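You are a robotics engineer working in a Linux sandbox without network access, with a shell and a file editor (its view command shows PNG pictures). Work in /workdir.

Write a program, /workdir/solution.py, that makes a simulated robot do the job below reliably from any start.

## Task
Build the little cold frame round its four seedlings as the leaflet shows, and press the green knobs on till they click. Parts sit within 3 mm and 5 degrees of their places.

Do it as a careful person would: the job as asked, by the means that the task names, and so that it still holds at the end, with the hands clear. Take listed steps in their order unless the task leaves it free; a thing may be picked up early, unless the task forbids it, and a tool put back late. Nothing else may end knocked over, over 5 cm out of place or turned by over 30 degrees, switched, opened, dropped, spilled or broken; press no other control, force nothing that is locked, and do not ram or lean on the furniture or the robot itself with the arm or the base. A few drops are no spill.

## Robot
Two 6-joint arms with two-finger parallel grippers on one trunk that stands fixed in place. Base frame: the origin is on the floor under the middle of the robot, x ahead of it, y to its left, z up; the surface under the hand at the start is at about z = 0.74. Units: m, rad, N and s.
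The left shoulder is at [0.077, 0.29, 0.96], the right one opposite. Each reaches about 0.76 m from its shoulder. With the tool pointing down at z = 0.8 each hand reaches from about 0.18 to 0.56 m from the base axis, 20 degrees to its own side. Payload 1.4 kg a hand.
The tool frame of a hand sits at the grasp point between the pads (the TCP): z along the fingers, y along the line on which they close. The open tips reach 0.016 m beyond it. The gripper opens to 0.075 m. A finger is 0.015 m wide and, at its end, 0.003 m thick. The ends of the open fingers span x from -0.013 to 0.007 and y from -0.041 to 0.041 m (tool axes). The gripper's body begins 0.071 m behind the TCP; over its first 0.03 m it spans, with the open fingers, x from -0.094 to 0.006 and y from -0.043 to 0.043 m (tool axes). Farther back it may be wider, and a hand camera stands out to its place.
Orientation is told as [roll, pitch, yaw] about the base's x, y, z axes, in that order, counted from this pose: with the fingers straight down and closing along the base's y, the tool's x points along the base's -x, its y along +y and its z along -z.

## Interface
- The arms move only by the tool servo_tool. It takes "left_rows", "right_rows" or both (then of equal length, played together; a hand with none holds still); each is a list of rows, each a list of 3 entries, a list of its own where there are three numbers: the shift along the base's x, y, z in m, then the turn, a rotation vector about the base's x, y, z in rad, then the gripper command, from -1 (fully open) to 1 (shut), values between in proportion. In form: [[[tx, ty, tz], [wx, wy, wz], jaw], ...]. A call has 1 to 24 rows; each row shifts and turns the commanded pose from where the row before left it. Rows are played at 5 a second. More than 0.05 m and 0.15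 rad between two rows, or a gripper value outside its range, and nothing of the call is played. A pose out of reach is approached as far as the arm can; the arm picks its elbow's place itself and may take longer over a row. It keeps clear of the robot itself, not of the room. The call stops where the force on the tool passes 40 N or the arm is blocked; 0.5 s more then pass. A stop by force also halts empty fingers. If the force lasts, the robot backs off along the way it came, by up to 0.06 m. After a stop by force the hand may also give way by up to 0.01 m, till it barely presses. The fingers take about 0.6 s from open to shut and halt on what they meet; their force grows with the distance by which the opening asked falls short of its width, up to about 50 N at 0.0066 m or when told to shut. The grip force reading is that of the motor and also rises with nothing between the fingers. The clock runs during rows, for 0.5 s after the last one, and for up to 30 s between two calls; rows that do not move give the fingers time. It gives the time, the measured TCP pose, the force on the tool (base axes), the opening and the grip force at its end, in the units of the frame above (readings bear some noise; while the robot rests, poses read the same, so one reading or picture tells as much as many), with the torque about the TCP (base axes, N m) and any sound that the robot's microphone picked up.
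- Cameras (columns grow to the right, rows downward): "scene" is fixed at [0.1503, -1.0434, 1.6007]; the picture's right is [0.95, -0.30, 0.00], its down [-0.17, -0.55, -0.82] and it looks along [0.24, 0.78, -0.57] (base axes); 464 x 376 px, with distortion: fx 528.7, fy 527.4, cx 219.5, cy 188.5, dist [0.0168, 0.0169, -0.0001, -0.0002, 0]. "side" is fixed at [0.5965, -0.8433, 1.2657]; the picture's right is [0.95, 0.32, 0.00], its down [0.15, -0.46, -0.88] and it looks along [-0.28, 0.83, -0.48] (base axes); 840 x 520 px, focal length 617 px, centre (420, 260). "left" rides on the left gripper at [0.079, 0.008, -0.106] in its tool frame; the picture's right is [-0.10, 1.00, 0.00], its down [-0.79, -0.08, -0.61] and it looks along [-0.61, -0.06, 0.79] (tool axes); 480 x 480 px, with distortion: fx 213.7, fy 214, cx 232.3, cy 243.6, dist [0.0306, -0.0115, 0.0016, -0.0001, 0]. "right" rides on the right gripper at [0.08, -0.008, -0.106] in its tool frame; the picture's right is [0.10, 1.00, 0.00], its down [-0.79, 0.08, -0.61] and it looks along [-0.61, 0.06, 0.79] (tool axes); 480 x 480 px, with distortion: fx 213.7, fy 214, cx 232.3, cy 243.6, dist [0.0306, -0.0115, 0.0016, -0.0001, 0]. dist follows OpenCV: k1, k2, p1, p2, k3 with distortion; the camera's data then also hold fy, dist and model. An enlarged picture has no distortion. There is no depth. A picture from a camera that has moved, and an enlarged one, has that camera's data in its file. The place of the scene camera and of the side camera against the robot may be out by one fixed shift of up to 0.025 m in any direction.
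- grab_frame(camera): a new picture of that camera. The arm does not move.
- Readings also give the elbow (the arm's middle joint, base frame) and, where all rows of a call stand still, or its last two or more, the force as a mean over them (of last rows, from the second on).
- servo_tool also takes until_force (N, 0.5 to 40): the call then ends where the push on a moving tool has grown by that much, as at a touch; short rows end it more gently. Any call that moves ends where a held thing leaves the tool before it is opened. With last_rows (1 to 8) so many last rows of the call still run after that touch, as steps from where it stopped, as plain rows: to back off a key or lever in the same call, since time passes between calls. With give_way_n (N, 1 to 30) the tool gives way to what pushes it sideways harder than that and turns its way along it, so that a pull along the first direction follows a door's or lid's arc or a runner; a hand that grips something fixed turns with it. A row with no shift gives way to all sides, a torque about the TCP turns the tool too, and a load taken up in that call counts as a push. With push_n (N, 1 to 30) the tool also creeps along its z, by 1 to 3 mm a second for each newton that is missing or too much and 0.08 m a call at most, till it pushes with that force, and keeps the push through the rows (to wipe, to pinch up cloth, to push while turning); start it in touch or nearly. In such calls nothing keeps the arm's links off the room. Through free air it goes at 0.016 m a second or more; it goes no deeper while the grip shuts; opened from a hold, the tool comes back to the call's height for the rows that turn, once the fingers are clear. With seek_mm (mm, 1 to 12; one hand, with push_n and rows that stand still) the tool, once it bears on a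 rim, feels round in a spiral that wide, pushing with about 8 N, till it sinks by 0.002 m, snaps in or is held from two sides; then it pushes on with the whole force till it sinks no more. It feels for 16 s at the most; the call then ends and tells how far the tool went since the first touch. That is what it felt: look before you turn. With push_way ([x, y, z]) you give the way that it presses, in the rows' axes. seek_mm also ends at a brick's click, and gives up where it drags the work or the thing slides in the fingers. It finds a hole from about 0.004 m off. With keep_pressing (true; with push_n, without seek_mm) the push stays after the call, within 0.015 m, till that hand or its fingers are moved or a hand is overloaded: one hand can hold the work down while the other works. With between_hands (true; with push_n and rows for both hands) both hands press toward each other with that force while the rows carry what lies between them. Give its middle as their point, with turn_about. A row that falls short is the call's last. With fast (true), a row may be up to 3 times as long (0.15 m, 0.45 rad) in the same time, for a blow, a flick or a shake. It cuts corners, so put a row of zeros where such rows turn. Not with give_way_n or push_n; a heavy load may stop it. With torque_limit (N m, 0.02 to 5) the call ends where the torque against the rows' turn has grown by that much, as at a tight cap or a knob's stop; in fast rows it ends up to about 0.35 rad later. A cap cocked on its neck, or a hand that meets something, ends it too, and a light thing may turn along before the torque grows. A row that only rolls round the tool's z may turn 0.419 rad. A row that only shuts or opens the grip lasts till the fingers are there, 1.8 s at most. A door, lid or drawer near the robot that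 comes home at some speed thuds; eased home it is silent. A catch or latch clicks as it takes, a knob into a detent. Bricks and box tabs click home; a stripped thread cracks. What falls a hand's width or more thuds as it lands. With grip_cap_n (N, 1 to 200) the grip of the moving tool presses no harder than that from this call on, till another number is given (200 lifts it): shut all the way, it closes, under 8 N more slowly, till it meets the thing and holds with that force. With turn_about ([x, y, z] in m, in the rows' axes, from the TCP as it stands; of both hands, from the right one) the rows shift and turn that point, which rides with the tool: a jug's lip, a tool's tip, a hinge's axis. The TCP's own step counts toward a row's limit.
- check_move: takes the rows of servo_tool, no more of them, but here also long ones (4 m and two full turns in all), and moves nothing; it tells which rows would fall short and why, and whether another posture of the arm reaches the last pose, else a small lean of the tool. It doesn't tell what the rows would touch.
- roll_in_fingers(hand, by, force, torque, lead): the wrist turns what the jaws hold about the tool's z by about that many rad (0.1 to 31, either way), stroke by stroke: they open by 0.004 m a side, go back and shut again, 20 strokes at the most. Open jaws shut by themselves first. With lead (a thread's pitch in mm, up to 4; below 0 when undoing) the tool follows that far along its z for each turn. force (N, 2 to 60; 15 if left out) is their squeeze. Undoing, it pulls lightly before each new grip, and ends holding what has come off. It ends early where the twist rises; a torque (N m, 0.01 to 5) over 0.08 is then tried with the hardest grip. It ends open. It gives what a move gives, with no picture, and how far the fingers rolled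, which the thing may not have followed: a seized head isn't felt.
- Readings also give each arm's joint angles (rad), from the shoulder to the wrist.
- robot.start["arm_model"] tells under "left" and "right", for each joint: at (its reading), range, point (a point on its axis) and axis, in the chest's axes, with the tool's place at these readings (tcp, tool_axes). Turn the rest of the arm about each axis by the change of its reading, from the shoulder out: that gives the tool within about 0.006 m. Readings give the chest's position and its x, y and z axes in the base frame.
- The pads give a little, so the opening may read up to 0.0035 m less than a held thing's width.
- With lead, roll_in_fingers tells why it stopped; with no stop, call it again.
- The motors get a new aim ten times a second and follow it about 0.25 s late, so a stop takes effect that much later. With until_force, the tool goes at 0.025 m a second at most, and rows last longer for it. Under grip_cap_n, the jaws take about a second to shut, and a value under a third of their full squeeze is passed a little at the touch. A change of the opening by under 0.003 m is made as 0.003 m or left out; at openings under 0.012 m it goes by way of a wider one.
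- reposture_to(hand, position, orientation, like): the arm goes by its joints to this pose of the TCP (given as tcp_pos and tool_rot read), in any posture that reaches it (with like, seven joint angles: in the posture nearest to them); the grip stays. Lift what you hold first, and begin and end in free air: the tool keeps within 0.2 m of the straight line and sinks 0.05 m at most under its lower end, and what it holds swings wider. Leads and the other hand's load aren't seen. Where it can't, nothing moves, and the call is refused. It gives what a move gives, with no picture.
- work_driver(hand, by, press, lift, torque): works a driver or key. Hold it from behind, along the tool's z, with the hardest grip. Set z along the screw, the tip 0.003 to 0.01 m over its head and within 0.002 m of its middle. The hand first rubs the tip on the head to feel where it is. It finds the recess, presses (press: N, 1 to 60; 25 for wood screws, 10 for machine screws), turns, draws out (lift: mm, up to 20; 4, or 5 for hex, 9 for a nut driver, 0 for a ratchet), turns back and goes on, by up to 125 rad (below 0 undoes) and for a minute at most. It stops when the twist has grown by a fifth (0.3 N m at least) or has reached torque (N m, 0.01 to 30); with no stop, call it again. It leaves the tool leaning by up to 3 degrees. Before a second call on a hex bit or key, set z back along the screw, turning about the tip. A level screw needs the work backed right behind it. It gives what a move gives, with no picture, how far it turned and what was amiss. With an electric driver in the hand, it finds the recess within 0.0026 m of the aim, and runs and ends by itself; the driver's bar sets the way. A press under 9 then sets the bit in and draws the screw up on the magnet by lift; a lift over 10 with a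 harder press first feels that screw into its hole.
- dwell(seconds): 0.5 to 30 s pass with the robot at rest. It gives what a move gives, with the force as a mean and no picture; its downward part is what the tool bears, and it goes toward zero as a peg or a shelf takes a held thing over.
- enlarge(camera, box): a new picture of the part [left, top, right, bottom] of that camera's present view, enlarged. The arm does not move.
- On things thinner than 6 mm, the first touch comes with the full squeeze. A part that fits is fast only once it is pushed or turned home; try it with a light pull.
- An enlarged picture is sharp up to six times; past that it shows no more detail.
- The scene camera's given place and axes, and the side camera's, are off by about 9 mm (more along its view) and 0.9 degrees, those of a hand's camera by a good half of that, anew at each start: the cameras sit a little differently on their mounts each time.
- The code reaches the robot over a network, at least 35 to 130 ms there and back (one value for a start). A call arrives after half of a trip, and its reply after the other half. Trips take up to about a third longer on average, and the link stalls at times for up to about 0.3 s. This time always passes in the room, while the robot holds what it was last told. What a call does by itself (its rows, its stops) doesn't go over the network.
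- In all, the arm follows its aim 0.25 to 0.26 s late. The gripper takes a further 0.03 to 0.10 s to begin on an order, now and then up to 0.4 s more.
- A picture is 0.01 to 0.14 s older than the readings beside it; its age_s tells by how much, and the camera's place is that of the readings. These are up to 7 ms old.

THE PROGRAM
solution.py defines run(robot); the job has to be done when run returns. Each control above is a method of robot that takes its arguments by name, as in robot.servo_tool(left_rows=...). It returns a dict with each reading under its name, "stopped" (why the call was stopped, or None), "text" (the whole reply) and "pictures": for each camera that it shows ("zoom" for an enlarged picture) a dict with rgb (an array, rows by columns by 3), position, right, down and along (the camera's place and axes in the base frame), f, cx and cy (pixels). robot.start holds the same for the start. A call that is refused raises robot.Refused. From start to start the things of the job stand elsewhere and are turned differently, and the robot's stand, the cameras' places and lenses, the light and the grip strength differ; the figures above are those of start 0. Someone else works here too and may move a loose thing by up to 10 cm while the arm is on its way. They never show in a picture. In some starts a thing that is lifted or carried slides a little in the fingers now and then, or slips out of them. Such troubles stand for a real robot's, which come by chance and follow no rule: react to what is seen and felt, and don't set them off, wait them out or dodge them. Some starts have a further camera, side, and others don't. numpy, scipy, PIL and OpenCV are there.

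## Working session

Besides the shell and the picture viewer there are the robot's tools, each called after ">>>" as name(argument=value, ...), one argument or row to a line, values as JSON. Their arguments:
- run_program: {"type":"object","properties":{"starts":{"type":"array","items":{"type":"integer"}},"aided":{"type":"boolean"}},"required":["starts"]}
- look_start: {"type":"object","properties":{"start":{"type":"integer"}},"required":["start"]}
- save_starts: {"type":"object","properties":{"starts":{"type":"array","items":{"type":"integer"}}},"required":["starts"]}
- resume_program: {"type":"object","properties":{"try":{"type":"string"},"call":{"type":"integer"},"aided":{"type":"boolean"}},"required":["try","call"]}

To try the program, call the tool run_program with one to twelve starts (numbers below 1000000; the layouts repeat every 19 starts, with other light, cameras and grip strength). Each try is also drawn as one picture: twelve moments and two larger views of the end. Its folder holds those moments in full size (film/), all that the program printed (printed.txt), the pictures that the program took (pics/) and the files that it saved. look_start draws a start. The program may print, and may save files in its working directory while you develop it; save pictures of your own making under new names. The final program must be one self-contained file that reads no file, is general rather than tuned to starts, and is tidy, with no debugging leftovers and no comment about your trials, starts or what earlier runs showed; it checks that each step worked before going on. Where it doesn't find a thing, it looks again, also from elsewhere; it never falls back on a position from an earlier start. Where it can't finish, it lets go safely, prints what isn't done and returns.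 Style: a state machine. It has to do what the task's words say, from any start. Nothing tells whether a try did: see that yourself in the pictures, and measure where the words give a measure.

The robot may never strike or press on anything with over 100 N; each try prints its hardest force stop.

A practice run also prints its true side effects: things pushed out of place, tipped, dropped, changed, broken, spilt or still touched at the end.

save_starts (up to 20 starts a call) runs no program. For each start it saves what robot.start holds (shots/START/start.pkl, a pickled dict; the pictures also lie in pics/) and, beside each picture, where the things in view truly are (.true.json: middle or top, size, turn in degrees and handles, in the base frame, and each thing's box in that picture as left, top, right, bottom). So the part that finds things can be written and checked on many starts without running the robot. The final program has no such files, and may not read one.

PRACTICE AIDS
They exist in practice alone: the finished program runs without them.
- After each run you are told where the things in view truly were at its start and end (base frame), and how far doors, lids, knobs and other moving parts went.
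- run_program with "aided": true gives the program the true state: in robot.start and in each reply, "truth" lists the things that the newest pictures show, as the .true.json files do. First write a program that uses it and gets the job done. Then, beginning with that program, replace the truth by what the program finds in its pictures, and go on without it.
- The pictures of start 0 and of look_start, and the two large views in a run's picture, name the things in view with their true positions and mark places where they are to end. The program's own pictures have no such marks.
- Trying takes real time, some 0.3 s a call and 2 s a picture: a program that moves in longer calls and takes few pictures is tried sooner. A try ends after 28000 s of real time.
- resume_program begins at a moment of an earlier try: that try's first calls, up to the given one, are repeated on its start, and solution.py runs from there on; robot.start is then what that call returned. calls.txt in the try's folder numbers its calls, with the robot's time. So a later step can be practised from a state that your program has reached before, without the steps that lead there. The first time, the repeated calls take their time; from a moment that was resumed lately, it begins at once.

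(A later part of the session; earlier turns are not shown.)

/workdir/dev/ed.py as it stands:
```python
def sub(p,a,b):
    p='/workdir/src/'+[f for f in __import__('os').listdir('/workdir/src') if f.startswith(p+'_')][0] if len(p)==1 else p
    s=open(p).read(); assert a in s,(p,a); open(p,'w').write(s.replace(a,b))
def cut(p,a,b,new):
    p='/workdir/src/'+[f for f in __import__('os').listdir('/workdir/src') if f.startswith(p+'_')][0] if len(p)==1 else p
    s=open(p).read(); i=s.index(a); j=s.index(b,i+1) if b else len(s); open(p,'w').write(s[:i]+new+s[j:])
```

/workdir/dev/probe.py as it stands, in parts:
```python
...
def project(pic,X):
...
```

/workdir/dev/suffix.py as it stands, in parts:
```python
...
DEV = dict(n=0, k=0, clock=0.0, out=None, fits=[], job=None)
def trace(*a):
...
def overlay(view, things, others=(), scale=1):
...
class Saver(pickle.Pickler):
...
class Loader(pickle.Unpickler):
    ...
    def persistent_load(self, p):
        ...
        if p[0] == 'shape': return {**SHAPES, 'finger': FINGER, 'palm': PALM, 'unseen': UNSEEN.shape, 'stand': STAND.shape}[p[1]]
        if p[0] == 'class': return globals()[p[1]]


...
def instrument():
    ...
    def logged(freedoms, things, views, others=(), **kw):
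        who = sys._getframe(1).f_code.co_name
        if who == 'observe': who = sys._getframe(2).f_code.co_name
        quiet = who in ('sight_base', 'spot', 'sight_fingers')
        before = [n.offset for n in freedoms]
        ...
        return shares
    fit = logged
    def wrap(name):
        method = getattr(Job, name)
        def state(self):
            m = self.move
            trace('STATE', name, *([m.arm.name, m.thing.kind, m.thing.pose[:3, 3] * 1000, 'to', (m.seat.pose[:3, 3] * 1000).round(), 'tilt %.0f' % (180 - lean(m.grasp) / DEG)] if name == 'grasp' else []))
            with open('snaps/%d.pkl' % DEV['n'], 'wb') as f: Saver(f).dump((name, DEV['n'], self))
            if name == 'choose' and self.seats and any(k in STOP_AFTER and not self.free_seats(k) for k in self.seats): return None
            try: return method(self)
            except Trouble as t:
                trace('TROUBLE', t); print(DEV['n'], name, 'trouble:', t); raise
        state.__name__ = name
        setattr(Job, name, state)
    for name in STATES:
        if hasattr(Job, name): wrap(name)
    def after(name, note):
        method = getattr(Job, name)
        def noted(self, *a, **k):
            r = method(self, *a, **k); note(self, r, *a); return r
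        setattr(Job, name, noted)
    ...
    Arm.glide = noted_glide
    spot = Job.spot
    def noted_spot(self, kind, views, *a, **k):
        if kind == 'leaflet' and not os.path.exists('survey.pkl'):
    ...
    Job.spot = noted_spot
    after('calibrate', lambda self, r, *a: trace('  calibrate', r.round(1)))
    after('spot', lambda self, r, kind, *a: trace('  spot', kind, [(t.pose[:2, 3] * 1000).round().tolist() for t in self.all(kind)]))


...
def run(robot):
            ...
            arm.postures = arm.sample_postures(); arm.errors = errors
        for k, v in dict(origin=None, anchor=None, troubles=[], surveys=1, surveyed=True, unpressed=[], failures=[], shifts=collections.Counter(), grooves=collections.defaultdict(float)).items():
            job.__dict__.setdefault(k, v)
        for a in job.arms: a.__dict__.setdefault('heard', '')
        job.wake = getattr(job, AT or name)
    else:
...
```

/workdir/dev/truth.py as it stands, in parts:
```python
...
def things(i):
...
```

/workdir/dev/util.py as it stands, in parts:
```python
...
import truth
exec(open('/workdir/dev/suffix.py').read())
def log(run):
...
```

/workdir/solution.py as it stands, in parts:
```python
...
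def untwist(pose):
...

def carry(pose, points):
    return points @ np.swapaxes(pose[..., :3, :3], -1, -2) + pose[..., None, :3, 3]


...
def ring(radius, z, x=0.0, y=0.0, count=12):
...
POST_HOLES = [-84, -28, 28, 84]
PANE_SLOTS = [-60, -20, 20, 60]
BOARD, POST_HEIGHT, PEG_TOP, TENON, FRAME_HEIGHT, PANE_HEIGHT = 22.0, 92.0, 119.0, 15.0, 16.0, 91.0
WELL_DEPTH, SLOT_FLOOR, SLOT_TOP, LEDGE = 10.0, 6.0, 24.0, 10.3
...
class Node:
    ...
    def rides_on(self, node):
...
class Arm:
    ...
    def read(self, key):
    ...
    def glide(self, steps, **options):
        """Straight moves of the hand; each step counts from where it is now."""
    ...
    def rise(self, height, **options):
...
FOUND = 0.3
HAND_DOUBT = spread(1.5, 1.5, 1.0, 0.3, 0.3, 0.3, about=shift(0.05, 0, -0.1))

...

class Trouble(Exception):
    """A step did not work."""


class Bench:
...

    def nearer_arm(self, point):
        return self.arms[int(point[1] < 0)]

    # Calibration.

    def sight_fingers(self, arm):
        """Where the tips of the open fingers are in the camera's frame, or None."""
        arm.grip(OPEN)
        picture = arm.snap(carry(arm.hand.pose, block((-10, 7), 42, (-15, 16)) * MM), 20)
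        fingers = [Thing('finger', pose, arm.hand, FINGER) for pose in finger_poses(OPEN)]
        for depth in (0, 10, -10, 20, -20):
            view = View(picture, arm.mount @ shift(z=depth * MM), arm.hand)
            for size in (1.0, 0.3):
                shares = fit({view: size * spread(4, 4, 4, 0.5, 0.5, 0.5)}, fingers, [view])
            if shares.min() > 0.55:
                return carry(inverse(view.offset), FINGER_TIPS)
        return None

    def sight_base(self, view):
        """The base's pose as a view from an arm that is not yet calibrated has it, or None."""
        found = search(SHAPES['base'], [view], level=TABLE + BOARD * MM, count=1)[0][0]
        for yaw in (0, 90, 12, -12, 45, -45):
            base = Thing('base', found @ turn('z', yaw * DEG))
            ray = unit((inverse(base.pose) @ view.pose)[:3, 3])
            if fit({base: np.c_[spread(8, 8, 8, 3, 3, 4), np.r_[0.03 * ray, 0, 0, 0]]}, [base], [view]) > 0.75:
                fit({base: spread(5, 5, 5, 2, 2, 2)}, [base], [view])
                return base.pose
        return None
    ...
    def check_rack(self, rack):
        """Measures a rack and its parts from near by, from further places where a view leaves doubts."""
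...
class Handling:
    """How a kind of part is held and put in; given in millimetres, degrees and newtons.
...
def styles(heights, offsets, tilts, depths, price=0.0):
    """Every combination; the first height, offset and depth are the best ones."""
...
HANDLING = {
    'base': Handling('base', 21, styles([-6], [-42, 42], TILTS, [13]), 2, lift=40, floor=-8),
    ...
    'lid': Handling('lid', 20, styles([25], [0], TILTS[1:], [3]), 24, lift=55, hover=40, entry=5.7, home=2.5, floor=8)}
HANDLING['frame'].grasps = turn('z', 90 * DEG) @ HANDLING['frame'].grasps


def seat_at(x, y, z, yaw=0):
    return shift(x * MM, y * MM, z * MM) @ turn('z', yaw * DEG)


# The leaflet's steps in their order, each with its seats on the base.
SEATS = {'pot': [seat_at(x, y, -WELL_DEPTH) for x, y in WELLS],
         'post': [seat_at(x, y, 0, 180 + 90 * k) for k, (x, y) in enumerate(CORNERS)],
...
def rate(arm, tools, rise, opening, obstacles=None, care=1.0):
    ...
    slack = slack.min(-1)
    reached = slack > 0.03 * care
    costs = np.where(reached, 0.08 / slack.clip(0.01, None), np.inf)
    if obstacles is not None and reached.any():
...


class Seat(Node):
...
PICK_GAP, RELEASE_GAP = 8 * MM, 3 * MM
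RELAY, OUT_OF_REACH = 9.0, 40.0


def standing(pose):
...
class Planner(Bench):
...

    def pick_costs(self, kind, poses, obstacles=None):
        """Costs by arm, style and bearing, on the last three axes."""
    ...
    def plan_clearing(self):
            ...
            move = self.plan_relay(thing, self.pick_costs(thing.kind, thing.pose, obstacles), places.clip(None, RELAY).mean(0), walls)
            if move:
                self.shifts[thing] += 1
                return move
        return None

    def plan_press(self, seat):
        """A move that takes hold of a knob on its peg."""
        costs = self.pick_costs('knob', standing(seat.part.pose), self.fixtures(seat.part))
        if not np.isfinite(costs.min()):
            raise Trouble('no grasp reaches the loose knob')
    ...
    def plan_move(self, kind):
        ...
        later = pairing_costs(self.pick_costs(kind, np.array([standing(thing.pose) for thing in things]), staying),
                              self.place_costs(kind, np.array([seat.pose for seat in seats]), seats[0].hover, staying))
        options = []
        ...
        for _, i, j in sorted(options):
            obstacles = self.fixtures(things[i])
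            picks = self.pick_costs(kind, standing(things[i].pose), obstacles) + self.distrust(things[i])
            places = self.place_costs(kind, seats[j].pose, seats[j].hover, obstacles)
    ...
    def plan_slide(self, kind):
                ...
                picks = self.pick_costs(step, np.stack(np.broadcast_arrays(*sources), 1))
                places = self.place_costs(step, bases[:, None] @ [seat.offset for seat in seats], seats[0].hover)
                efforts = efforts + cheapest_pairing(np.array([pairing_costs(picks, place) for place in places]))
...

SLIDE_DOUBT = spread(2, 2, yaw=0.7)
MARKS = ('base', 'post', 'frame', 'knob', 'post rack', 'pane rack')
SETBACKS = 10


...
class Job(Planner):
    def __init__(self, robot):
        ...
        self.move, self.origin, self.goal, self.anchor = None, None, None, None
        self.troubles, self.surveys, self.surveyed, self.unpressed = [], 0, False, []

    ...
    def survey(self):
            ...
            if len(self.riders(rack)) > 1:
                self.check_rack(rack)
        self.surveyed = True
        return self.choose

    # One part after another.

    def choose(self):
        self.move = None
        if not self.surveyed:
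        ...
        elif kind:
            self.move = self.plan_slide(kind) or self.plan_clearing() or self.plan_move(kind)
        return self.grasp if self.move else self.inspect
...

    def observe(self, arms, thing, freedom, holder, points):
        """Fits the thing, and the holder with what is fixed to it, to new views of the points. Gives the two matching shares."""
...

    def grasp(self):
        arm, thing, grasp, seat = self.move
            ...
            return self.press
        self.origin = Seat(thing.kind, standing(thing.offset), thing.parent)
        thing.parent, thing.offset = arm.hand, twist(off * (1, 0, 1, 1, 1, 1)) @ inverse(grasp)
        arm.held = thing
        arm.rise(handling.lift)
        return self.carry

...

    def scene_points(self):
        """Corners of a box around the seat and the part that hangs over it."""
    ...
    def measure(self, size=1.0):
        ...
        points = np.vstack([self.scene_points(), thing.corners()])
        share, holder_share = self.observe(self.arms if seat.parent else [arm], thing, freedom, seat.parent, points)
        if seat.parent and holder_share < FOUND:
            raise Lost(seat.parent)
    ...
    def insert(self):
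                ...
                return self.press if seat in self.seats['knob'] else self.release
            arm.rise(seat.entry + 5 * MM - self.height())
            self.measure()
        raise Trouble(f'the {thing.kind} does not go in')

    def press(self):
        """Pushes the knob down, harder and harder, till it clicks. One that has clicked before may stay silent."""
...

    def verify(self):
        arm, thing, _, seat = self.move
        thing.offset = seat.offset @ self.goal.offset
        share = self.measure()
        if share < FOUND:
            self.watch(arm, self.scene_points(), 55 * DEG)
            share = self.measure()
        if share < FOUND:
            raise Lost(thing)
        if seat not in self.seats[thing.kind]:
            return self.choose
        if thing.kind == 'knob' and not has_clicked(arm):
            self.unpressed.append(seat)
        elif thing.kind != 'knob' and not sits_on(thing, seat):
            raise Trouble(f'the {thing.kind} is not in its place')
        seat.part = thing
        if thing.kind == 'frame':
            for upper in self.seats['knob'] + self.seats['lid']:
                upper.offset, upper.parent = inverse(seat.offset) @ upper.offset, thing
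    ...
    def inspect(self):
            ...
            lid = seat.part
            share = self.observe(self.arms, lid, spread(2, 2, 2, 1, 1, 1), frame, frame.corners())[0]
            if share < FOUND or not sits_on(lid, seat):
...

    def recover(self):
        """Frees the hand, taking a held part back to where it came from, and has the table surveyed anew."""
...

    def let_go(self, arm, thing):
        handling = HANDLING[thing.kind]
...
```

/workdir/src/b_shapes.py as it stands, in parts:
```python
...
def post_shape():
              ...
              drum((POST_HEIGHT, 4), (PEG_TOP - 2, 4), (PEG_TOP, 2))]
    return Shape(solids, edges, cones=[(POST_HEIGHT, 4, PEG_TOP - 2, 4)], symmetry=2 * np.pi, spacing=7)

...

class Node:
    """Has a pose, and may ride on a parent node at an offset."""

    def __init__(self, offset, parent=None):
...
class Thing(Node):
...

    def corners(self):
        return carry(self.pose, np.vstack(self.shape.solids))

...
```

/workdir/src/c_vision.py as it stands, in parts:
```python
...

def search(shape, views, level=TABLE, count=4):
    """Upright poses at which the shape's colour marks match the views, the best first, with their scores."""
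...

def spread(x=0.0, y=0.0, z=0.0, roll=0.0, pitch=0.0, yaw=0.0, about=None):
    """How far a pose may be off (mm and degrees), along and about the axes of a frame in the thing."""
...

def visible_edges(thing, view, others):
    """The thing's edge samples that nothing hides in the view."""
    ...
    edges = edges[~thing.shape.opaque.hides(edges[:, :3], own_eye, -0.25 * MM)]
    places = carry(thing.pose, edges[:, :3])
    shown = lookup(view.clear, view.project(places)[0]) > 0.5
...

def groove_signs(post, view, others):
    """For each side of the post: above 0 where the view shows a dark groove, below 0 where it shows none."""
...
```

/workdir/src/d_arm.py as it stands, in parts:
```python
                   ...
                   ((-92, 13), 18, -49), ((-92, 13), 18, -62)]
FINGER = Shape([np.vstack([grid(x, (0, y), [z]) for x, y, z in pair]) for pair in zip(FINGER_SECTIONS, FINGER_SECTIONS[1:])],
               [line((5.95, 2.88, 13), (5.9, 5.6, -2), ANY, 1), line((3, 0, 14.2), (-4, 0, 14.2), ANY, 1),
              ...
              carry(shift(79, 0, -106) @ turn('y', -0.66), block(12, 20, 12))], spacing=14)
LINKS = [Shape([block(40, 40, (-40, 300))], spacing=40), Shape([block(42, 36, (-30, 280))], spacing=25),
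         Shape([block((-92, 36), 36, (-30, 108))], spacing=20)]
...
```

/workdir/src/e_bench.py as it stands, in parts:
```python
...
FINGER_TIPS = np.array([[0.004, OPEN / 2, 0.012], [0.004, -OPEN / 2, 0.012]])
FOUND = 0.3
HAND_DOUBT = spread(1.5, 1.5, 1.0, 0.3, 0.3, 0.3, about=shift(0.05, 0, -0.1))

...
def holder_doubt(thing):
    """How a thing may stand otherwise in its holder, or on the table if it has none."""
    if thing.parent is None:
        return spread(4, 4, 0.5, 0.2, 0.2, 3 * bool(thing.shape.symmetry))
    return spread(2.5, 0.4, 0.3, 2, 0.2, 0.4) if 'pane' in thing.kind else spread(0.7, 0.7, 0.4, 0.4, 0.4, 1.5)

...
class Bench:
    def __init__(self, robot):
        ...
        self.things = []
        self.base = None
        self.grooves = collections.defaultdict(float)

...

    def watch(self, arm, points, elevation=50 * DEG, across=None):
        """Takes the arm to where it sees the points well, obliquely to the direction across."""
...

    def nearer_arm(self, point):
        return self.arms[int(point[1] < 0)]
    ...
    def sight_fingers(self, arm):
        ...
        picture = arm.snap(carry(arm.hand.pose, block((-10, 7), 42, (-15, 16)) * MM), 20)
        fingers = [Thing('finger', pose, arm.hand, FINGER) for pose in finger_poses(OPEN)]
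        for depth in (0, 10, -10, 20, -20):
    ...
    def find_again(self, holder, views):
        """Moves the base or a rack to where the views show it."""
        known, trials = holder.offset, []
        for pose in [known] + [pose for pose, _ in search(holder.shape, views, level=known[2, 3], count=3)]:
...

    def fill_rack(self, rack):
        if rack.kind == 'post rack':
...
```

```bash
cd /workdir/dev; cat > /tmp/e1.py <<'E'
from ed import *
# ---- shapes
sub('b',"    return Shape(solids, edges, cones=[(POST_HEIGHT, 4, PEG_TOP - 2, 4)], symmetry=2 * np.pi, spacing=7)",
"""    marks = [('pale', 1, grid([-6], [0], range(8, 92, 15))), ('pale', -0.6, grid([0], (-28, 28), range(8, 92, 25))),
             ('pale', -0.3, grid([0], [0], (-18, 112)))]
    return Shape(solids, edges, [(POST_HEIGHT, 4, PEG_TOP - 2, 4)], marks=marks, symmetry=2 * np.pi, spacing=7)""")
sub('b',"""

class Node:""","""

# The ways in which a kind of part can rest on the table.
STANDING = np.eye(4)
RESTS = {'pot': [STANDING, shift(z=16.9 * MM) @ turn('y', 82.6 * DEG)], 'knob': [STANDING, shift(z=9 * MM) @ turn('y', 83 * DEG)],
         'post': [shift(z=11 * MM) @ turn('y', 90 * DEG)], 'frame': [STANDING], 'lid': [STANDING]}


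class Node:""")
sub('b',"""    def corners(self):
""","""    def lies(self):
        return lean(self.pose) > 45 * DEG

    def corners(self):
""")
# ---- vision
cut('c','def search(','def spread(','''def search(shape, views, level=TABLE, count=4, rest=STANDING):
    """Poses of rest at which the shape's colour marks match the views, the best first, with their scores."""
    marks = [(name, weight, carry(rest, points).round(3)) for name, weight, points in shape.marks]
    pad = int(max(norm(points[:, :2]).max() for _, _, points in marks) / CELL) + 2
    xs, ys = [np.arange(low - pad * CELL, high + pad * CELL, CELL) for low, high in WORK_AREA]
    plane = np.dstack([*np.meshgrid(xs, ys, indexing='ij'), np.zeros((len(xs), len(ys)))])
    layers = {}
    for name, z in {(name, z) for name, _, points in marks for z in points[:, 2]}:
        total, weight = 0.0, 1e-3
        for view in views:
            pixels, depth = view.project(plane + (0, 0, level + z))
            trust = lookup(view.clear, pixels) * (0.4 / np.maximum(depth, 0.2)).astype(np.float32)
            total, weight = total + trust * lookup(view.colour_map(name), pixels), weight + trust
        layers[name, z] = total / weight
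    yaws = np.arange(0, (shape.symmetry or DEG) if rest is STANDING else 2 * np.pi, 6 * DEG)
    scores = np.zeros((len(yaws), len(xs) - 2 * pad, len(ys) - 2 * pad), np.float32)
    for score, yaw in zip(scores, yaws):
        for name, weight, points in marks:
            for (i, j), z in zip(np.round(carry(turn('z', yaw), points)[:, :2] / CELL).astype(int) + pad, points[:, 2]):
                score += layers[name, z][i:i + score.shape[0], j:j + score.shape[1]] * (weight / len(points))
    scores /= sum(weight for _, weight, _ in marks if weight > 0)
    found, apart = [], int(min(shape.radius, 0.04) / CELL) + 1
    for _ in range(count):
        k, i, j = np.unravel_index(scores.argmax(), scores.shape)
        found.append((shift(xs[i + pad], ys[j + pad], level) @ turn('z', yaws[k]) @ rest, float(scores[k, i, j])))
        scores[:, max(i - apart, 0):i + apart, max(j - apart, 0):j + apart] = -1
    return found


''')
sub('c','''def groove_signs(''','''def best_fit(node, starts, freedoms, things, views, others, handicap=0.0):
    """Fits with the node at each of the offsets and keeps the best match. The first start has the handicap for it."""
    known, trials = {other: other.offset for other in [node, *freedoms]}, []
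    for start in starts:
        for other, offset in {**known, node: start}.items():
            other.offset = offset
        shares = fit(freedoms, things, views, others)
        trials.append((shares[0] + shares[1:].max(initial=0) - handicap * bool(trials), shares, [other.offset for other in known]))
    _, shares, offsets = max(trials, key=lambda trial: trial[0])
    for other, offset in zip(known, offsets):
        other.offset = offset
    return shares


def groove_signs(''')
# ---- arm
cut('d','FINGER = Shape(','PALM = ','''FINGER = Shape([np.vstack([grid(x, (0, y), [z]) for x, y, z in pair]) for pair in zip(FINGER_SECTIONS, FINGER_SECTIONS[1:])], spacing=7)
FINGER_EDGES = Shape([block(1, 1, (-61, -60))],
                     [line((5.95, 2.88, 13), (5.9, 5.6, -2), ANY, 1), line((3, 0, 14.2), (-4, 0, 14.2), ANY, 1),
                      line((-7.14, 0, 12), (-17.8, 0, 0), ANY, 1), line((4.55, 1.2, 16), (4.55, 1.9, 16), ANY, 0.15)])
''')
sub('d','LINKS = [',"HAND_CORNERS = np.vstack(FINGER.solids + PALM.solids)\nHAND_CORNERS = HAND_CORNERS[ConvexHull(HAND_CORNERS).vertices]\nLINKS = [")
# ---- bench
sub('e',"arm.hand, FINGER) for","arm.hand, FINGER_EDGES) for")
sub('e',"FOUND = 0.3\n","FOUND, CONFIRMED, CERTAIN = 0.3, 0.45, 0.7\n")
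sub('e',"""    if thing.parent is None:
        return spread(4, 4, 0.5, 0.2, 0.2, 3 * bool(thing.shape.symmetry))
""","""    if thing.parent is None and thing.lies():
        return spread(4, 4, 0.7, 1, 1, 5, about=inverse(thing.pose) @ shift(*thing.middle()))
    if thing.parent is None:
        return spread(4, 4, 0.5, 0.2, 0.2, 3 * bool(thing.shape.symmetry))
""")
sub('e',"""        self.base = None
""","""        self.base, self.table = None, None
""")
cut('e','    def watch(','    def nearer_arm','''    def watch(self, arm, points, elevation=50 * DEG, away=0.0):
        """Takes the arm to where it sees the points well, and at least so far away from where it looks from now.

        A part in the other hand is watched obliquely to that hand's own view, and past its fingers.
        """
        postures, other = np.vstack([arm.joints, arm.postures]), self.other(arm)
        shown, distance = arm.in_sight(postures, points)
        eyes = arm.cameras(postures)[:, :3, 3]
        sights = unit(eyes - points.mean(0))
        costs = 20 * (1 - shown.mean(1)) + distance.mean(1).clip(0.22, None) / 0.08 + 0.3 * norm(postures - arm.joints)
        costs += ((np.arcsin(sights[:, 2]) - elevation) / (15 * DEG)) ** 2 + 8 * (norm(eyes - eyes[0]) < away)
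        costs[0] -= 1.0
        if other.held:
            own_sight = other.cameras(other.joints)[:2, 3] - points.mean(0)[:2]
            costs += 10 * (abs(unit(sights[:, :2]) @ unit(own_sight)) - 0.4) ** 2
            hidden, fingers = np.ones(len(costs)), other.parts()[:2]
            for k in np.argsort(costs)[:300]:
                eye = eyes[k] + other.held.middle() - points.mean(0)
                places = carry(other.held.pose, edges_toward(other.held, eye)[:, :3])
                hidden[k] = sum(finger.hides(places, eye).mean() for finger in fingers)
            costs += 10 * hidden
        best = self.first_clear(arm, postures, costs, points)
        if best:
            self.travel(arm, postures[best])

''')
cut('c','def visible_edges(','    places = carry(thing.pose, edges','''def edges_toward(thing, eye):
    """The thing's edge samples that it doesn't hide from the eye itself."""
    eye = carry(inverse(thing.pose), eye[None])[0]
    edges = thing.shape.edges_from(eye)
    return edges[~thing.shape.opaque.hides(edges[:, :3], eye, -0.25 * MM)]


def visible_edges(thing, view, others):
    """The thing's edge samples that nothing hides in the view."""
    eye = view.pose[:3, 3]
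    edges = edges_toward(thing, eye)
''')
cut('e','        known, trials = holder.offset, []','    def fill_rack','''        known = holder.offset
        found = [pose @ turn('z', np.pi * (pose[:2, 0] @ known[:2, 0] < 0)) for pose, _ in search(holder.shape, views, known[2, 3], 3)]
        best_fit(holder, [known] + found, {holder: spread(6, 6, yaw=4)}, [holder], views, self.things, 0.1)

    def outline_table(self):
        """The table reaches at least as far as the things that stand on it."""
        corners = np.vstack([thing.corners() for thing in self.things])
        self.table = ConvexHull(corners[corners[:, 2] < TABLE + 5 * MM, :2]).equations

    def on_table(self, poses):
        return (poses[..., :2, 3] @ self.table[:, :2].T + self.table[:, 2]).max(-1) < -0.015

    def examine(self, thing):
        """Finds out from near by how a part stands or lies. Gives its matching share."""
        arm, views = self.nearer_arm(thing.middle()), []
        points = thing.middle() + block(*[thing.shape.radius] * 2, 0.02)
        for elevation, away in ((80, 0.0), (45, 0.12)):
            self.watch(arm, points, elevation * DEG, away)
            views.append(self.look(arm, points, 25))
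        freedoms = {view.parent: HAND_DOUBT for view in views}
        if thing.parent:
            share = fit({thing: holder_doubt(thing), **freedoms}, [thing], views, self.things)[0]
        else:
            starts = [turn('z', yaw) @ shift(*-carry(rest, thing.shape.centre[None])[0, :2]) @ rest for rest in RESTS[thing.kind]
                      for yaw in ([heading(thing.pose)] if rest is STANDING else np.arange(16) * np.pi / 8)]
            thing.parent = Node(shift(*thing.middle()[:2], TABLE))
            share = best_fit(thing, starts, {thing.parent: spread(6, 6, 0.5, yaw=8), **freedoms}, [thing], views, self.things)[0]
            thing.ride(None)
        if thing.kind == 'post':
            self.grooves.pop(thing, None)
            self.face_post(thing, views)
        return share

    def seek(self, thing, views):
        """Looks for a lost part where it last was, and all over the table, standing or lying. Tells whether it is found."""
        others = [other for other in self.things if other is not thing]
        guesses = [Thing(thing.kind, pose) for rest in RESTS.get(thing.kind, [])
                   for pose, score in search(thing.shape, views, count=10, rest=rest) if score > FOUND]
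        guesses = [Thing(thing.kind, thing.offset, thing.parent)] + [
            guess for guess in guesses if clearance([guess], others, table=False)[0] > -4 * MM]
        shares = [fit({guess: holder_doubt(guess)}, [guess], views, others)[0] for guess in guesses]
        last, tried = (thing.offset, thing.parent), []
        for k in np.argsort(shares)[::-1]:
            if len(tried) < 4 and all(norm(guesses[k].middle() - middle) > 0.015 for middle in tried):
                thing.offset, thing.parent = guesses[k].offset, guesses[k].parent
                tried.append(thing.middle())
                if self.examine(thing) > CONFIRMED and (thing.parent or clearance([thing], others, table=False)[0] > -4 * MM):
                    return True
        thing.offset, thing.parent = last
        return False

''')
E
python /tmp/e1.py; grep -n "pick_costs\|place_costs\|move_of\|distrust\|plan_relay" ../src/g_job.py
```

```text
Traceback (most recent call last):
  File "/tmp/e1.py", line 1, in <module>
    from ed import *
ModuleNotFoundError: No module named 'ed'
```

```bash
cd /workdir/dev; export PYTHONPATH=/workdir/dev; python /tmp/e1.py && cat > /tmp/e2.py <<'E'
from ed import *
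# ---- bench: matching
sub('e',"HAND_DOUBT = ","MARKS = ('base', 'post', 'frame', 'knob', 'post rack', 'pane rack')\nSLIDE_DOUBT = spread(2, 2, yaw=0.7)\nHAND_DOUBT = ")
sub('e','''class Trouble(''','''def jumps(node, hand=None):
    """The node's offset, and others farther away than a fit reaches: across the table, or between a hand's pads."""
    steps = np.vstack([np.zeros(3), ring(0.01, 0, count=6), ring(0.02, 0, count=6)])
    plane = turn('z', heading((hand or node).pose)) @ turn('x', 90 * DEG * bool(hand))
    shifted = node.offset @ shift(*(carry(plane, steps) @ node.pose[:3, :3]).T)
    return [*shifted, *turn('y', np.array([-8, 8, -16, 16, -25, 25] if hand else []) * DEG) @ node.offset]


class Trouble(''')
sub('e','''    def nearer_arm(self, point):
        return self.arms[int(point[1] < 0)]
''','''    def nearer_arm(self, point):
        return self.arms[int(point[1] < 0)]

    def match(self, views, thing, freedom, holder, sure=0.0):
        """Fits the thing, and the holder with what is fixed to it, to the views. Gives the two matching shares.

        Where a share is less than sure, it tries farther around.
        """
        marks = [other for other in self.things if holder and other.rides_on(holder) and other is not thing and other.kind in MARKS]
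        hand = thing.parent if thing.parent is not holder else None
        freedoms = {holder: SLIDE_DOUBT} if holder else {}
        freedoms.update({view.parent: HAND_DOUBT for view in views if marks or not hand})
        task = {**freedoms, thing: freedom}, [thing] + marks, views, self.things
        known, holder_known = thing.offset, holder and holder.offset
        shares = fit(*task)
        if min(shares[0], max(shares[1:], default=1)) < sure:
            node = thing if hand else holder or thing
            shares = best_fit(node, jumps(node, hand), *task, max(0.04, CONFIRMED - shares[0]))
        share, holder_share = shares[0], max(shares[1:], default=0)
        if holder and max(share, holder_share) < FOUND:
            holder.offset = holder_known
        if share < FOUND:
            thing.offset = known
        elif thing.kind == 'post' and not hand and self.face_post(thing, views):
            raise Trouble('the grooves of a post face another way than they seemed to')
        return share, holder_share
''')
cut('e','        freedoms = {view.parent: HAND_DOUBT for view in views}\n        if thing.parent:','    def seek','''        if thing.parent:
            return self.match(views, thing, holder_doubt(thing), thing.parent, CERTAIN)[0]
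        starts = [turn('z', yaw) @ shift(*-carry(rest, thing.shape.centre[None])[0, :2]) @ rest for rest in RESTS[thing.kind]
                  for yaw in ([heading(thing.pose)] if rest is STANDING else np.arange(16) * np.pi / 8)]
        thing.parent = Node(shift(*thing.middle()[:2], TABLE))
        freedoms = {thing.parent: spread(6, 6, 0.5, yaw=8), **{view.parent: HAND_DOUBT for view in views}}
        share = best_fit(thing, starts, freedoms, [thing], views, self.things)[0]
        thing.ride(None)
        if thing.kind == 'post':
            self.grooves.pop(thing, None)
            self.face_post(thing, views)
        return share

''')
# ---- planner
sub('f',"HANDLING['frame'].grasps = turn('z', 90 * DEG) @ HANDLING['frame'].grasps\n","""HANDLING['frame'].grasps = turn('z', 90 * DEG) @ HANDLING['frame'].grasps
FALLEN = {'pot': Handling('pot', 46, styles([42], [0], (55, 60, 83, 110, -83, -110), [4]), 24, lift=60),
          'post': Handling('post', 22, styles([58, 76], [0], (58, 66, 74, 90, 115, -90, -115), [9.5]), 4, lift=55),
          'knob': Handling('knob', 22, styles([16], [0], (50, 83, 110, -83, -110), [10.5]), 24, lift=70)}


def handling_at(kind, poses):
    return FALLEN[kind] if np.min(lean(poses)) > LYING else HANDLING[kind]
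""")
sub('b',"STANDING = np.eye(4)\n","STANDING, LYING = np.eye(4), 45 * DEG\n")
sub('b',"lean(self.pose) > 45 * DEG","lean(self.pose) > LYING")
sub('f',"    reached = slack > 0.03 * care\n","    reached = (slack > 0.03 * care) & ((tools[..., 2, :3] @ HAND_CORNERS.T).min(-1) + tools[..., 2, 3] > TABLE)\n")
cut('f','    def pick_costs(','    def plan_press(','''    def walls(self):
        return [Thing(kind, seat.pose) for kind in WALLS for seat in self.seats[kind]]

    def lift(self, thing):
        """How far the thing has to be raised to be free."""
        handling = HANDLING[thing.kind]
        return max(handling.lift, handling.hover * (thing.parent is self.base))

    def pick_costs(self, kind, poses, obstacles=None, lift=0.0):
        """Costs by arm, style and bearing, on the last three axes."""
        handling = handling_at(kind, poses)
        tools = poses[..., None, None, :, :] @ handling.grasps
        costs = [rate(arm, tools, max(lift, handling.lift), handling.width + 2 * PICK_GAP, obstacles) for arm in self.arms]
        return np.stack(costs, -3) + handling.costs

    def picks(self, thing):
        """The costs of picking the thing up now. An arm and a lean of the hand that have failed with it cost more."""
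        costs = self.pick_costs(thing.kind, standing(thing.pose), self.fixtures(thing), self.lift(thing))
        tilts = lean(handling_at(thing.kind, thing.pose).grasps)
        for move in self.failures:
            costs[self.arms.index(move.arm)] += 1.5 * (move.thing is thing) * (abs(tilts - lean(move.grasp)) < 5 * DEG)
        return costs

    def place_costs(self, handling, poses, hover, obstacles=None):
        """Costs by arm, style and bearing, with the part turned the best of the ways that look alike."""
        tools = poses[..., None, None, :, :] @ handling.grasps
        costs = np.stack([rate(arm, tools, hover, handling.width + 2 * RELEASE_GAP, obstacles) for arm in self.arms], -3)
        return np.min([np.roll(costs, k, -1) for k in handling.turns], axis=0)

    def seat_costs(self, handling, seats, obstacles=None):
        return self.place_costs(handling, np.array([seat.pose for seat in seats]), seats[0].hover, obstacles)

    def taken(self, seat, thing):
        return any(other is not thing and other.kind in SEATS and norm((other.pose - seat.pose)[:3, 3]) < 0.025 for other in self.things)

    def move_of(self, thing, seat, costs):
        arm, style, bearing = np.unravel_index(costs.argmin(), costs.shape)
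        return Move(self.arms[arm], thing, handling_at(thing.kind, thing.pose).grasps[style, bearing], seat)

    def clear_stops(self, thing, poses, room):
        clear = self.on_table(poses) & (clearance([Thing(thing.kind, poses)], self.fixtures(thing), table=False) > room)
        return [Seat(thing.kind, pose, None) for pose in poses[clear]]

    def stops(self, thing):
        """Places where the thing can be stood on its way."""
        holes = [(seat.offset, self.base) for seat in self.free_seats(thing.kind)]
        if thing.kind == 'post':
            holes += [(seat_at(0, y, BOARD), rack) for rack in self.all('post rack') for y in POST_HOLES]
            holes = [(offset @ turn('z', k * 90 * DEG), holder) for offset, holder in holes for k in range(4)]
        elif 'pane' in thing.kind:
            holes += [(seat_at(0, y, SLOT_FLOOR), rack) for rack in self.all('pane rack') for y in PANE_SLOTS]
        else:
            x, y, yaw = grid(np.arange(0.27, 0.6, 0.03), np.arange(-0.36, 0.45, 0.03), (0, np.pi / 2)[:1 + bool(thing.shape.symmetry)]).T
            return self.clear_stops(thing, shift(x, y, TABLE) @ turn('z', yaw), 0.03)
        stops = [Seat(thing.kind, offset, holder) for offset, holder in holes]
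        return [stop for stop in stops if not self.taken(stop, thing)]

    def beds(self, thing):
        """Places near by where the fallen thing can be laid down, turned any way."""
        middle = thing.middle() + np.vstack([np.zeros(3), ring(0.06, 0, count=6), ring(0.12, 0, count=8), ring(0.2, 0, count=8)])
        poses = shift(*middle.T)[:, None] @ turn('z', np.arange(8) * np.pi / 4) @ shift(*-middle[0]) @ thing.pose
        return self.clear_stops(thing, poses.reshape(-1, 4, 4), 0.03)

    def plan_relay(self, thing, stops, places, coming=()):
        """A move to one of the stops from which the thing gets on at these costs, also once the coming things stand in the way."""
        picks, handling = self.picks(thing), handling_at(thing.kind, thing.pose)
        if not stops or not np.isfinite(picks.min() + places.min()):
            return None
        poses, hover = np.array([stop.pose for stop in stops]), stops[0].hover

        def legs(chosen, obstacles):
            first = picks + self.place_costs(handling, poses[chosen], hover, obstacles)
            second = self.pick_costs(thing.kind, poses[chosen], obstacles and [*obstacles, *coming], hover) + places
            return first, first.min((1, 2, 3)) + second.min((1, 2, 3))

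        guesses = legs(slice(None), None)[1]
        order = np.argsort(guesses)[:np.isfinite(guesses).sum()]
        for start in range(0, min(len(order), 80), 16):
            likely = order[start:start + 16]
            first, totals = legs(likely, self.fixtures(thing))
            if np.isfinite(totals.min()):
                return self.move_of(thing, stops[likely[totals.argmin()]], first[totals.argmin()])
        return None

    def plan_parking(self, thing):
        """A move that stands the thing where it is easy to get at when its turn comes."""
        places = self.seat_costs(HANDLING[thing.kind], self.free_seats(thing.kind)).clip(None, RELAY).mean(0)
        return self.plan_relay(thing, self.stops(thing), places, [] if thing.kind in WALLS else self.walls())

    def plan_righting(self):
        """A move that stands a fallen part up, or else lays it down turned so that it can be stood up."""
        for thing in self.loose(*FALLEN):
            if thing.lies():
                places = self.seat_costs(FALLEN[thing.kind], self.stops(thing)).min(0)
                move = self.plan_parking(thing) or self.plan_relay(thing, self.beds(thing), places)
                if not move:
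                    raise Trouble(f'no grasp gets the fallen {thing.kind} up')
                return move
        return None

    def plan_clearing(self):
        """A move that sets aside a knob or a lid that the walls would shut off."""
        for thing in self.loose('knob', 'lid'):
            obstacles = [other for other in self.fixtures(thing) if other.kind not in WALLS] + self.walls()
            if self.free_seats('post') and not self.shifts[thing] and self.pick_costs(thing.kind, thing.pose, obstacles).min() > 2.2:
                move = self.plan_parking(thing)
                if move:
                    self.shifts[thing] += 1
                    return move
        return None

''')
sub('f',"RELAY, OUT_OF_REACH = 9.0, 40.0\n","RELAY, OUT_OF_REACH = 9.0, 40.0\nWALLS = ('pot', 'post', 'short pane', 'long pane', 'frame')\n")
sub('f',"        costs = self.pick_costs('knob', standing(seat.part.pose), self.fixtures(seat.part))\n","        costs = self.picks(seat.part)\n")
sub('f',"""                              self.place_costs(kind, np.array([seat.pose for seat in seats]), seats[0].hover, staying))""","""                              self.seat_costs(HANDLING[kind], seats, staying))""")
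cut('f',"            obstacles = self.fixtures(things[i])\n","            if move:\n                return move\n        raise",'''            places = self.seat_costs(HANDLING[kind], [seats[j]], self.fixtures(things[i]))[0]
            costs = self.picks(things[i]) + places
            if costs.min() < RELAY:
                return self.move_of(things[i], seats[j], costs)
            move = self.plan_relay(things[i], self.stops(things[i]), places)
''')
sub('f',"self.place_costs(step, bases","self.place_costs(HANDLING[step], bases")
# ---- job
sub('g',"SLIDE_DOUBT = spread(2, 2, yaw=0.7)\nMARKS = ('base', 'post', 'frame', 'knob', 'post rack', 'pane rack')\n","")
sub('g',"self.troubles, self.surveys, self.surveyed, self.unpressed = [], 0, False, []","self.troubles, self.surveys, self.surveyed, self.unpressed, self.lost = [], 0, False, [], []")
sub('g',"""                self.check_rack(rack)
        self.surveyed = True
""","""                self.check_rack(rack)
        if self.table is None:
            self.outline_table()
        self.lost = [thing for thing in self.lost if not self.seek(thing, views)]
        if self.lost:
            raise Trouble(f'a {self.lost[0].kind} is not to be found')
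        self.surveyed = True
""")
sub('g',"self.move = self.plan_slide(kind) or","self.move = self.plan_righting() or self.plan_slide(kind) or")
cut('g','    def observe(','    def grasp(','''    def observe(self, arms, thing, freedom, holder, points, sure):
        return self.match([self.look(arm, points, 25) for arm in arms], thing, freedom, holder, sure)

    def sight(self, arms, thing, size=1.0):
        """Measures a thing that stands on the table or in its holder. Tells whether it is there."""
        return self.observe(arms, thing, size * holder_doubt(thing), thing.parent, thing.corners(), CERTAIN * (size >= 1))[0] >= FOUND

''')
sub('g',"""        self.origin = Seat(thing.kind, standing(thing.offset), thing.parent)
""","""        self.origin, lift = Seat(thing.kind, standing(thing.offset), thing.parent), self.lift(thing)
""")
sub('g',"        arm.rise(handling.lift)\n        return self.carry","        arm.glide([[0, 0, height, 0, 0, 0] for height in np.linspace(0, lift, int(lift / 0.04) + 2)[1:]])\n        return self.carry")
cut('g','    def carry(','    def scene_points','''    def best_turn(self, seat):
        """How to turn the held part at the seat, or None if the arm can't bring it there as it is held."""
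        arm, thing = self.move[:2]
        handling = HANDLING[thing.kind]
        turns = turn('z', np.array(handling.turns) * 2 * np.pi / handling.grasps.shape[1])
        costs = rate(arm, seat.pose @ turns @ inverse(thing.offset), seat.hover, handling.width + 2 * RELEASE_GAP, self.fixtures(thing), 0.1)
        return Node(turns[costs.argmin()], seat) if np.isfinite(costs.min()) else None

    def carry(self):
        arm, thing, _, seat = self.move
        self.check_hold(arm, thing)
        straighten(thing)
        self.observe([arm], thing, grip_doubt(thing), None, thing.corners(), FOUND)
        self.goal = self.best_turn(seat)
        if not self.goal:
            raise Trouble(f'the {thing.kind} can not be brought to its place as it is held')
        self.reach(arm, self.goal.pose @ inverse(thing.offset), seat.hover)
        if seat.parent:
            self.watch(self.other(arm), self.scene_points(), 35 * DEG)
        return self.insert

''')
sub('g',"""        share, holder_share = self.observe(self.arms if seat.parent else [arm], thing, freedom, seat.parent, points)
""","""        sure = (CERTAIN if size >= 1 else CONFIRMED) if arm.held else 0.0
        share, holder_share = self.observe(self.arms if seat.parent else [arm], thing, freedom, seat.parent, points, sure)
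""")
sub('g',"""            arm.rise(seat.entry + 5 * MM - self.height())
            self.measure()
""","""            arm.rise(seat.entry + 5 * MM - self.height())
            if attempt % 3 == 2 and seat.parent:
                self.watch(self.other(arm), self.scene_points(), 35 * DEG, away=0.15)
            self.measure()
""")
cut('g','    def verify(','        seat.part = thing','''    def verify(self):
        """Checks that the part stays where it was put, from further places before it is taken to be amiss."""
        arm, thing, _, seat = self.move
        final, seen = seat in self.seats[thing.kind], False
        for elevation in (None, 55, 35):
            if elevation:
                self.watch(arm, self.scene_points(), elevation * DEG, away=0.12)
            thing.offset = seat.offset @ self.goal.offset
            seen = self.measure() >= FOUND
            if seen and (not final or thing.kind == 'knob' or sits_on(thing, seat)):
                break
        else:
            raise Trouble(f'the {thing.kind} is not in its place') if seen else Lost(thing)
        if not final:
            return self.choose
        if thing.kind == 'knob' and not has_clicked(arm):
            self.unpressed.append(seat)
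''')
sub('g',"frame, frame.corners())[0]","frame, frame.corners(), 0.0)[0]")
cut('g','    def recover(','    def let_go(','''    def refuge(self):
        """Where to put the held part down: as near as can be to where it came from, and not where that has failed."""
        thing = self.move.thing
        failed = [move.seat.pose for move in self.failures if move.thing is thing]

        def effort(stop):
            return norm((stop.pose - self.origin.pose)[:3, 3]) + any(norm((stop.pose - pose)[:3, 3]) < 0.01 for pose in failed)

        return next(filter(self.best_turn, sorted([self.origin] + self.stops(thing), key=effort)[:40]), None)

    def recover(self):
        """Frees the hand, putting a held part down, and has the table surveyed anew."""
        trouble, self.surveyed = self.troubles[-1], False
        if not self.seats:
            return self.wake
        lost = [trouble.thing] if isinstance(trouble, Lost) else []
        if self.move:
            arm, thing, _, seat = self.move
            self.failures.append(self.move)
            near_seat = norm((thing.pose - seat.pose)[:2, 3]) < 0.02
            if arm.held and self.holds(arm, thing):
                arm.rise(np.clip(seat.pose[2, 3] + seat.hover - thing.pose[2, 3], 0, seat.hover) * near_seat)
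                refuge = self.refuge()
                if not refuge:
                    return self.give_up
                self.move = self.move._replace(seat=refuge)
                return self.carry
            if arm.held and near_seat:
                return self.release
            if arm.held:
                thing.parent, thing.offset = self.origin.parent, self.origin.offset
                lost.append(thing)
            self.let_go(arm, thing)
        self.lost = [thing for thing in self.loose(*SEATS) if thing in self.lost + lost]
        return self.choose

''')
sub('/workdir/dev/suffix.py',"if who == 'observe': who = sys._getframe(2).f_code.co_name\n        quiet = who in ('sight_base', 'spot', 'sight_fingers')",
"""k = 1
        while who in ('observe', 'match'): k += 1; who = sys._getframe(k).f_code.co_name
        quiet = who in ('sight_base', 'spot', 'sight_fingers', 'best_fit', 'seek', '<listcomp>')""")
sub('/workdir/dev/suffix.py',"    fit = logged\n","""    fit = logged
    global best_fit
    plain_best = best_fit
    def logged_best(node, starts, freedoms, things, views, others, *a):
        k = 1
        while (who := sys._getframe(k).f_code.co_name) in ('observe', 'match'): k += 1
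        before = inverse(views[0].pose) @ things[0].pose
        if who == 'examine':
            DEV['k'] += 1
            with open('fits/%04d.pkl' % DEV['k'], 'wb') as f: Saver(f).dump((freedoms, things, views, list(others)))
        shares = plain_best(node, starts, freedoms, things, views, others, *a)
        d = untwist(inverse(before) @ inverse(views[0].pose) @ things[0].pose)
        if who in ('examine', 'find_again') or norm(d[:3]) > .003 or norm(d[3:]) > .05:
            if who != 'examine': DEV['k'] += 1
            trace('  JUMP', DEV['k'], who, things[0].kind, shares, '%.1f/%.1f' % (norm(d[:3]) * 1000, norm(d[3:]) / DEG), things[0].pose[:3, 3] * 1000, things[0].pose[:3, 2])
            cv2.imwrite('fits/%04d.jpg' % DEV['k'], np.hstack([overlay(v, things, others) for v in views[:3]])[..., ::-1])
        return shares
    best_fit = logged_best
""")
sub('/workdir/dev/suffix.py',"    after('calibrate', lambda self, r, *a: trace('  calibrate', r.round(1)))","""    def note_cal(self, r, sightings, tips):
        trace('  calibrate', r.round(1), self.base.pose[:2, 3] * 1000)
        pickle.dump(([(a.name, q, s) for a, q, s in sightings], {a.name: t for a, t in tips.items()}, {a.name: a.given_mount for a in self.arms}), open('cal.pkl', 'wb'))
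    after('calibrate', note_cal)""")
sub('/workdir/dev/suffix.py',"grooves=collections.defaultdict(float))","grooves=collections.defaultdict(float), lost=[], table=None)")
sub('/workdir/dev/suffix.py',"        job.wake = ","        if job.table is None and job.all('leaflet'): job.outline_table()\n        job.wake = ")
cut('/workdir/dev/suffix.py',"    spot = Job.spot\n","    def note_cal","")
E
python /tmp/e2.py && python build.py suffix && python -c "import ast;ast.parse(open('/workdir/solution.py').read())" && cat build.py && ls ../runs/021_start19/snaps | sort -n | head -20 | tr '\n' ' '; ls ../runs/021_start24/snaps | sort -n | head -8 | tr '\n' ' '
```

```text
2201 lines
import glob,re,sys
src=''.join(re.sub(r'^from [a-z]_\w+ import \*\n','\n',open(f).read()) for f in sorted(glob.glob('/workdir/src/[a-z]_*.py')))
for extra in sys.argv[1:]: src+=(extra+'\n') if '=' in extra else open(f'/workdir/dev/{extra}.py').read()
open('/workdir/solution.py','w').write(src); compile(src,'solution.py','exec'); print(src.count('\n'),'lines')
40.pkl 62.pkl 73.pkl 75.pkl 83.pkl 85.pkl 86.pkl 94.pkl 96.pkl 98.pkl 125.pkl 132.pkl 135.pkl 157.pkl 159.pkl 161.pkl 175.pkl 178.pkl 194.pkl 196.pkl 40.pkl 62.pkl 69.pkl 71.pkl 97.pkl 111.pkl 113.pkl 118.pkl 
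```

```bash
cd /workdir/dev; export PYTHONPATH=/workdir/dev; python - <<'E'
from ed import *
sub('/workdir/dev/suffix.py',"        if p[0] == 'class': return","        if p == ('class', 'Lost'): return lambda *a: Lost.__new__(Lost, *a)\n        if p[0] == 'class': return")
E
python build.py suffix "STOP_AFTER=['pot']" "RESUME='/workdir/runs/021_start19/snaps/96.pkl'"
```

```text
2204 lines
```

>>> resume_program(
  try="021_start19",
  call=96,
)

```text
start 19: the program ran to its end; ended at 352 s after 216 calls; force stops 0; side effects: none; picture: runs/023_start19/film.png
truly, at the start (base frame, m): frame base middle [0.434, 0.069, 0.751], turned -81.0 degrees; potted seedling middle [0.565, -0.408, 0.776], turned 4.0 degrees; potted seedling middle [0.555, -0.266, 0.776], turned 143.0 degrees; potted seedling middle [0.723, -0.251, 0.776], turned -22.0 degrees; potted seedling middle [0.365, -0.383, 0.776], turned 34.0 degrees; corner post middle [0.425, -0.125, 0.814], turned -166.0 degrees; corner post middle [0.438, -0.179, 0.814], turned 104.0 degrees; corner post middle [0.452, -0.234, 0.814], turned -166.0 degrees; corner post middle [0.466, -0.288, 0.814], turned 104.0 degrees; short pane middle [0.516, 0.361, 0.791], turned -91.0 degrees; short pane middle [0.556, 0.36, 0.791], turned -91.0 degrees; long pane middle [0.596, 0.36, 0.791], turned -91.0 degrees; long pane middle [0.636, 0.359, 0.791], turned -91.0 degrees; top frame middle [0.354, 0.36, 0.748], turned -88.0 degrees; frame lid middle [0.301, -0.135, 0.755], turned -85.0 degrees; frame lid middle [0.317, -0.232, 0.755], turned -85.0 degrees
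truly, at the end (base frame, m): frame base middle [0.434, 0.069, 0.751], turned -81.0 degrees; potted seedling middle [0.41, 0.021, 0.788], turned 43.0 degrees; potted seedling middle [0.47, 0.032, 0.788], turned -103.0 degrees; potted seedling middle [0.399, 0.107, 0.788], turned -16.0 degrees; potted seedling middle [0.458, 0.116, 0.788], turned 128.0 degrees; corner post middle [0.425, -0.125, 0.814], turned -166.0 degrees; corner post middle [0.438, -0.179, 0.814], turned 104.0 degrees; corner post middle [0.452, -0.234, 0.814], turned -166.0 degrees; corner post middle [0.466, -0.288, 0.814], turned 104.0 degrees; short pane middle [0.516, 0.361, 0.791], turned -91.0 degrees; short pane middle [0.556, 0.36, 0.791], turned -91.0 degrees; long pane middle [0.596, 0.36, 0.791], turned -91.0 degrees; long pane middle [0.636, 0.359, 0.791], turned -91.0 degrees; top frame middle [0.354, 0.36, 0.748], turned -88.0 degrees; frame lid middle [0.301, -0.135, 0.755], turned -85.0 degrees; frame lid middle [0.317, -0.232, 0.755], turned -85.0 degrees
done {'pot': 4, 'post': 0, 'short pane': 0, 'long pane': 0, 'frame': 0, 'knob': 0, 'lid': 0} real 223 cpu 15
```

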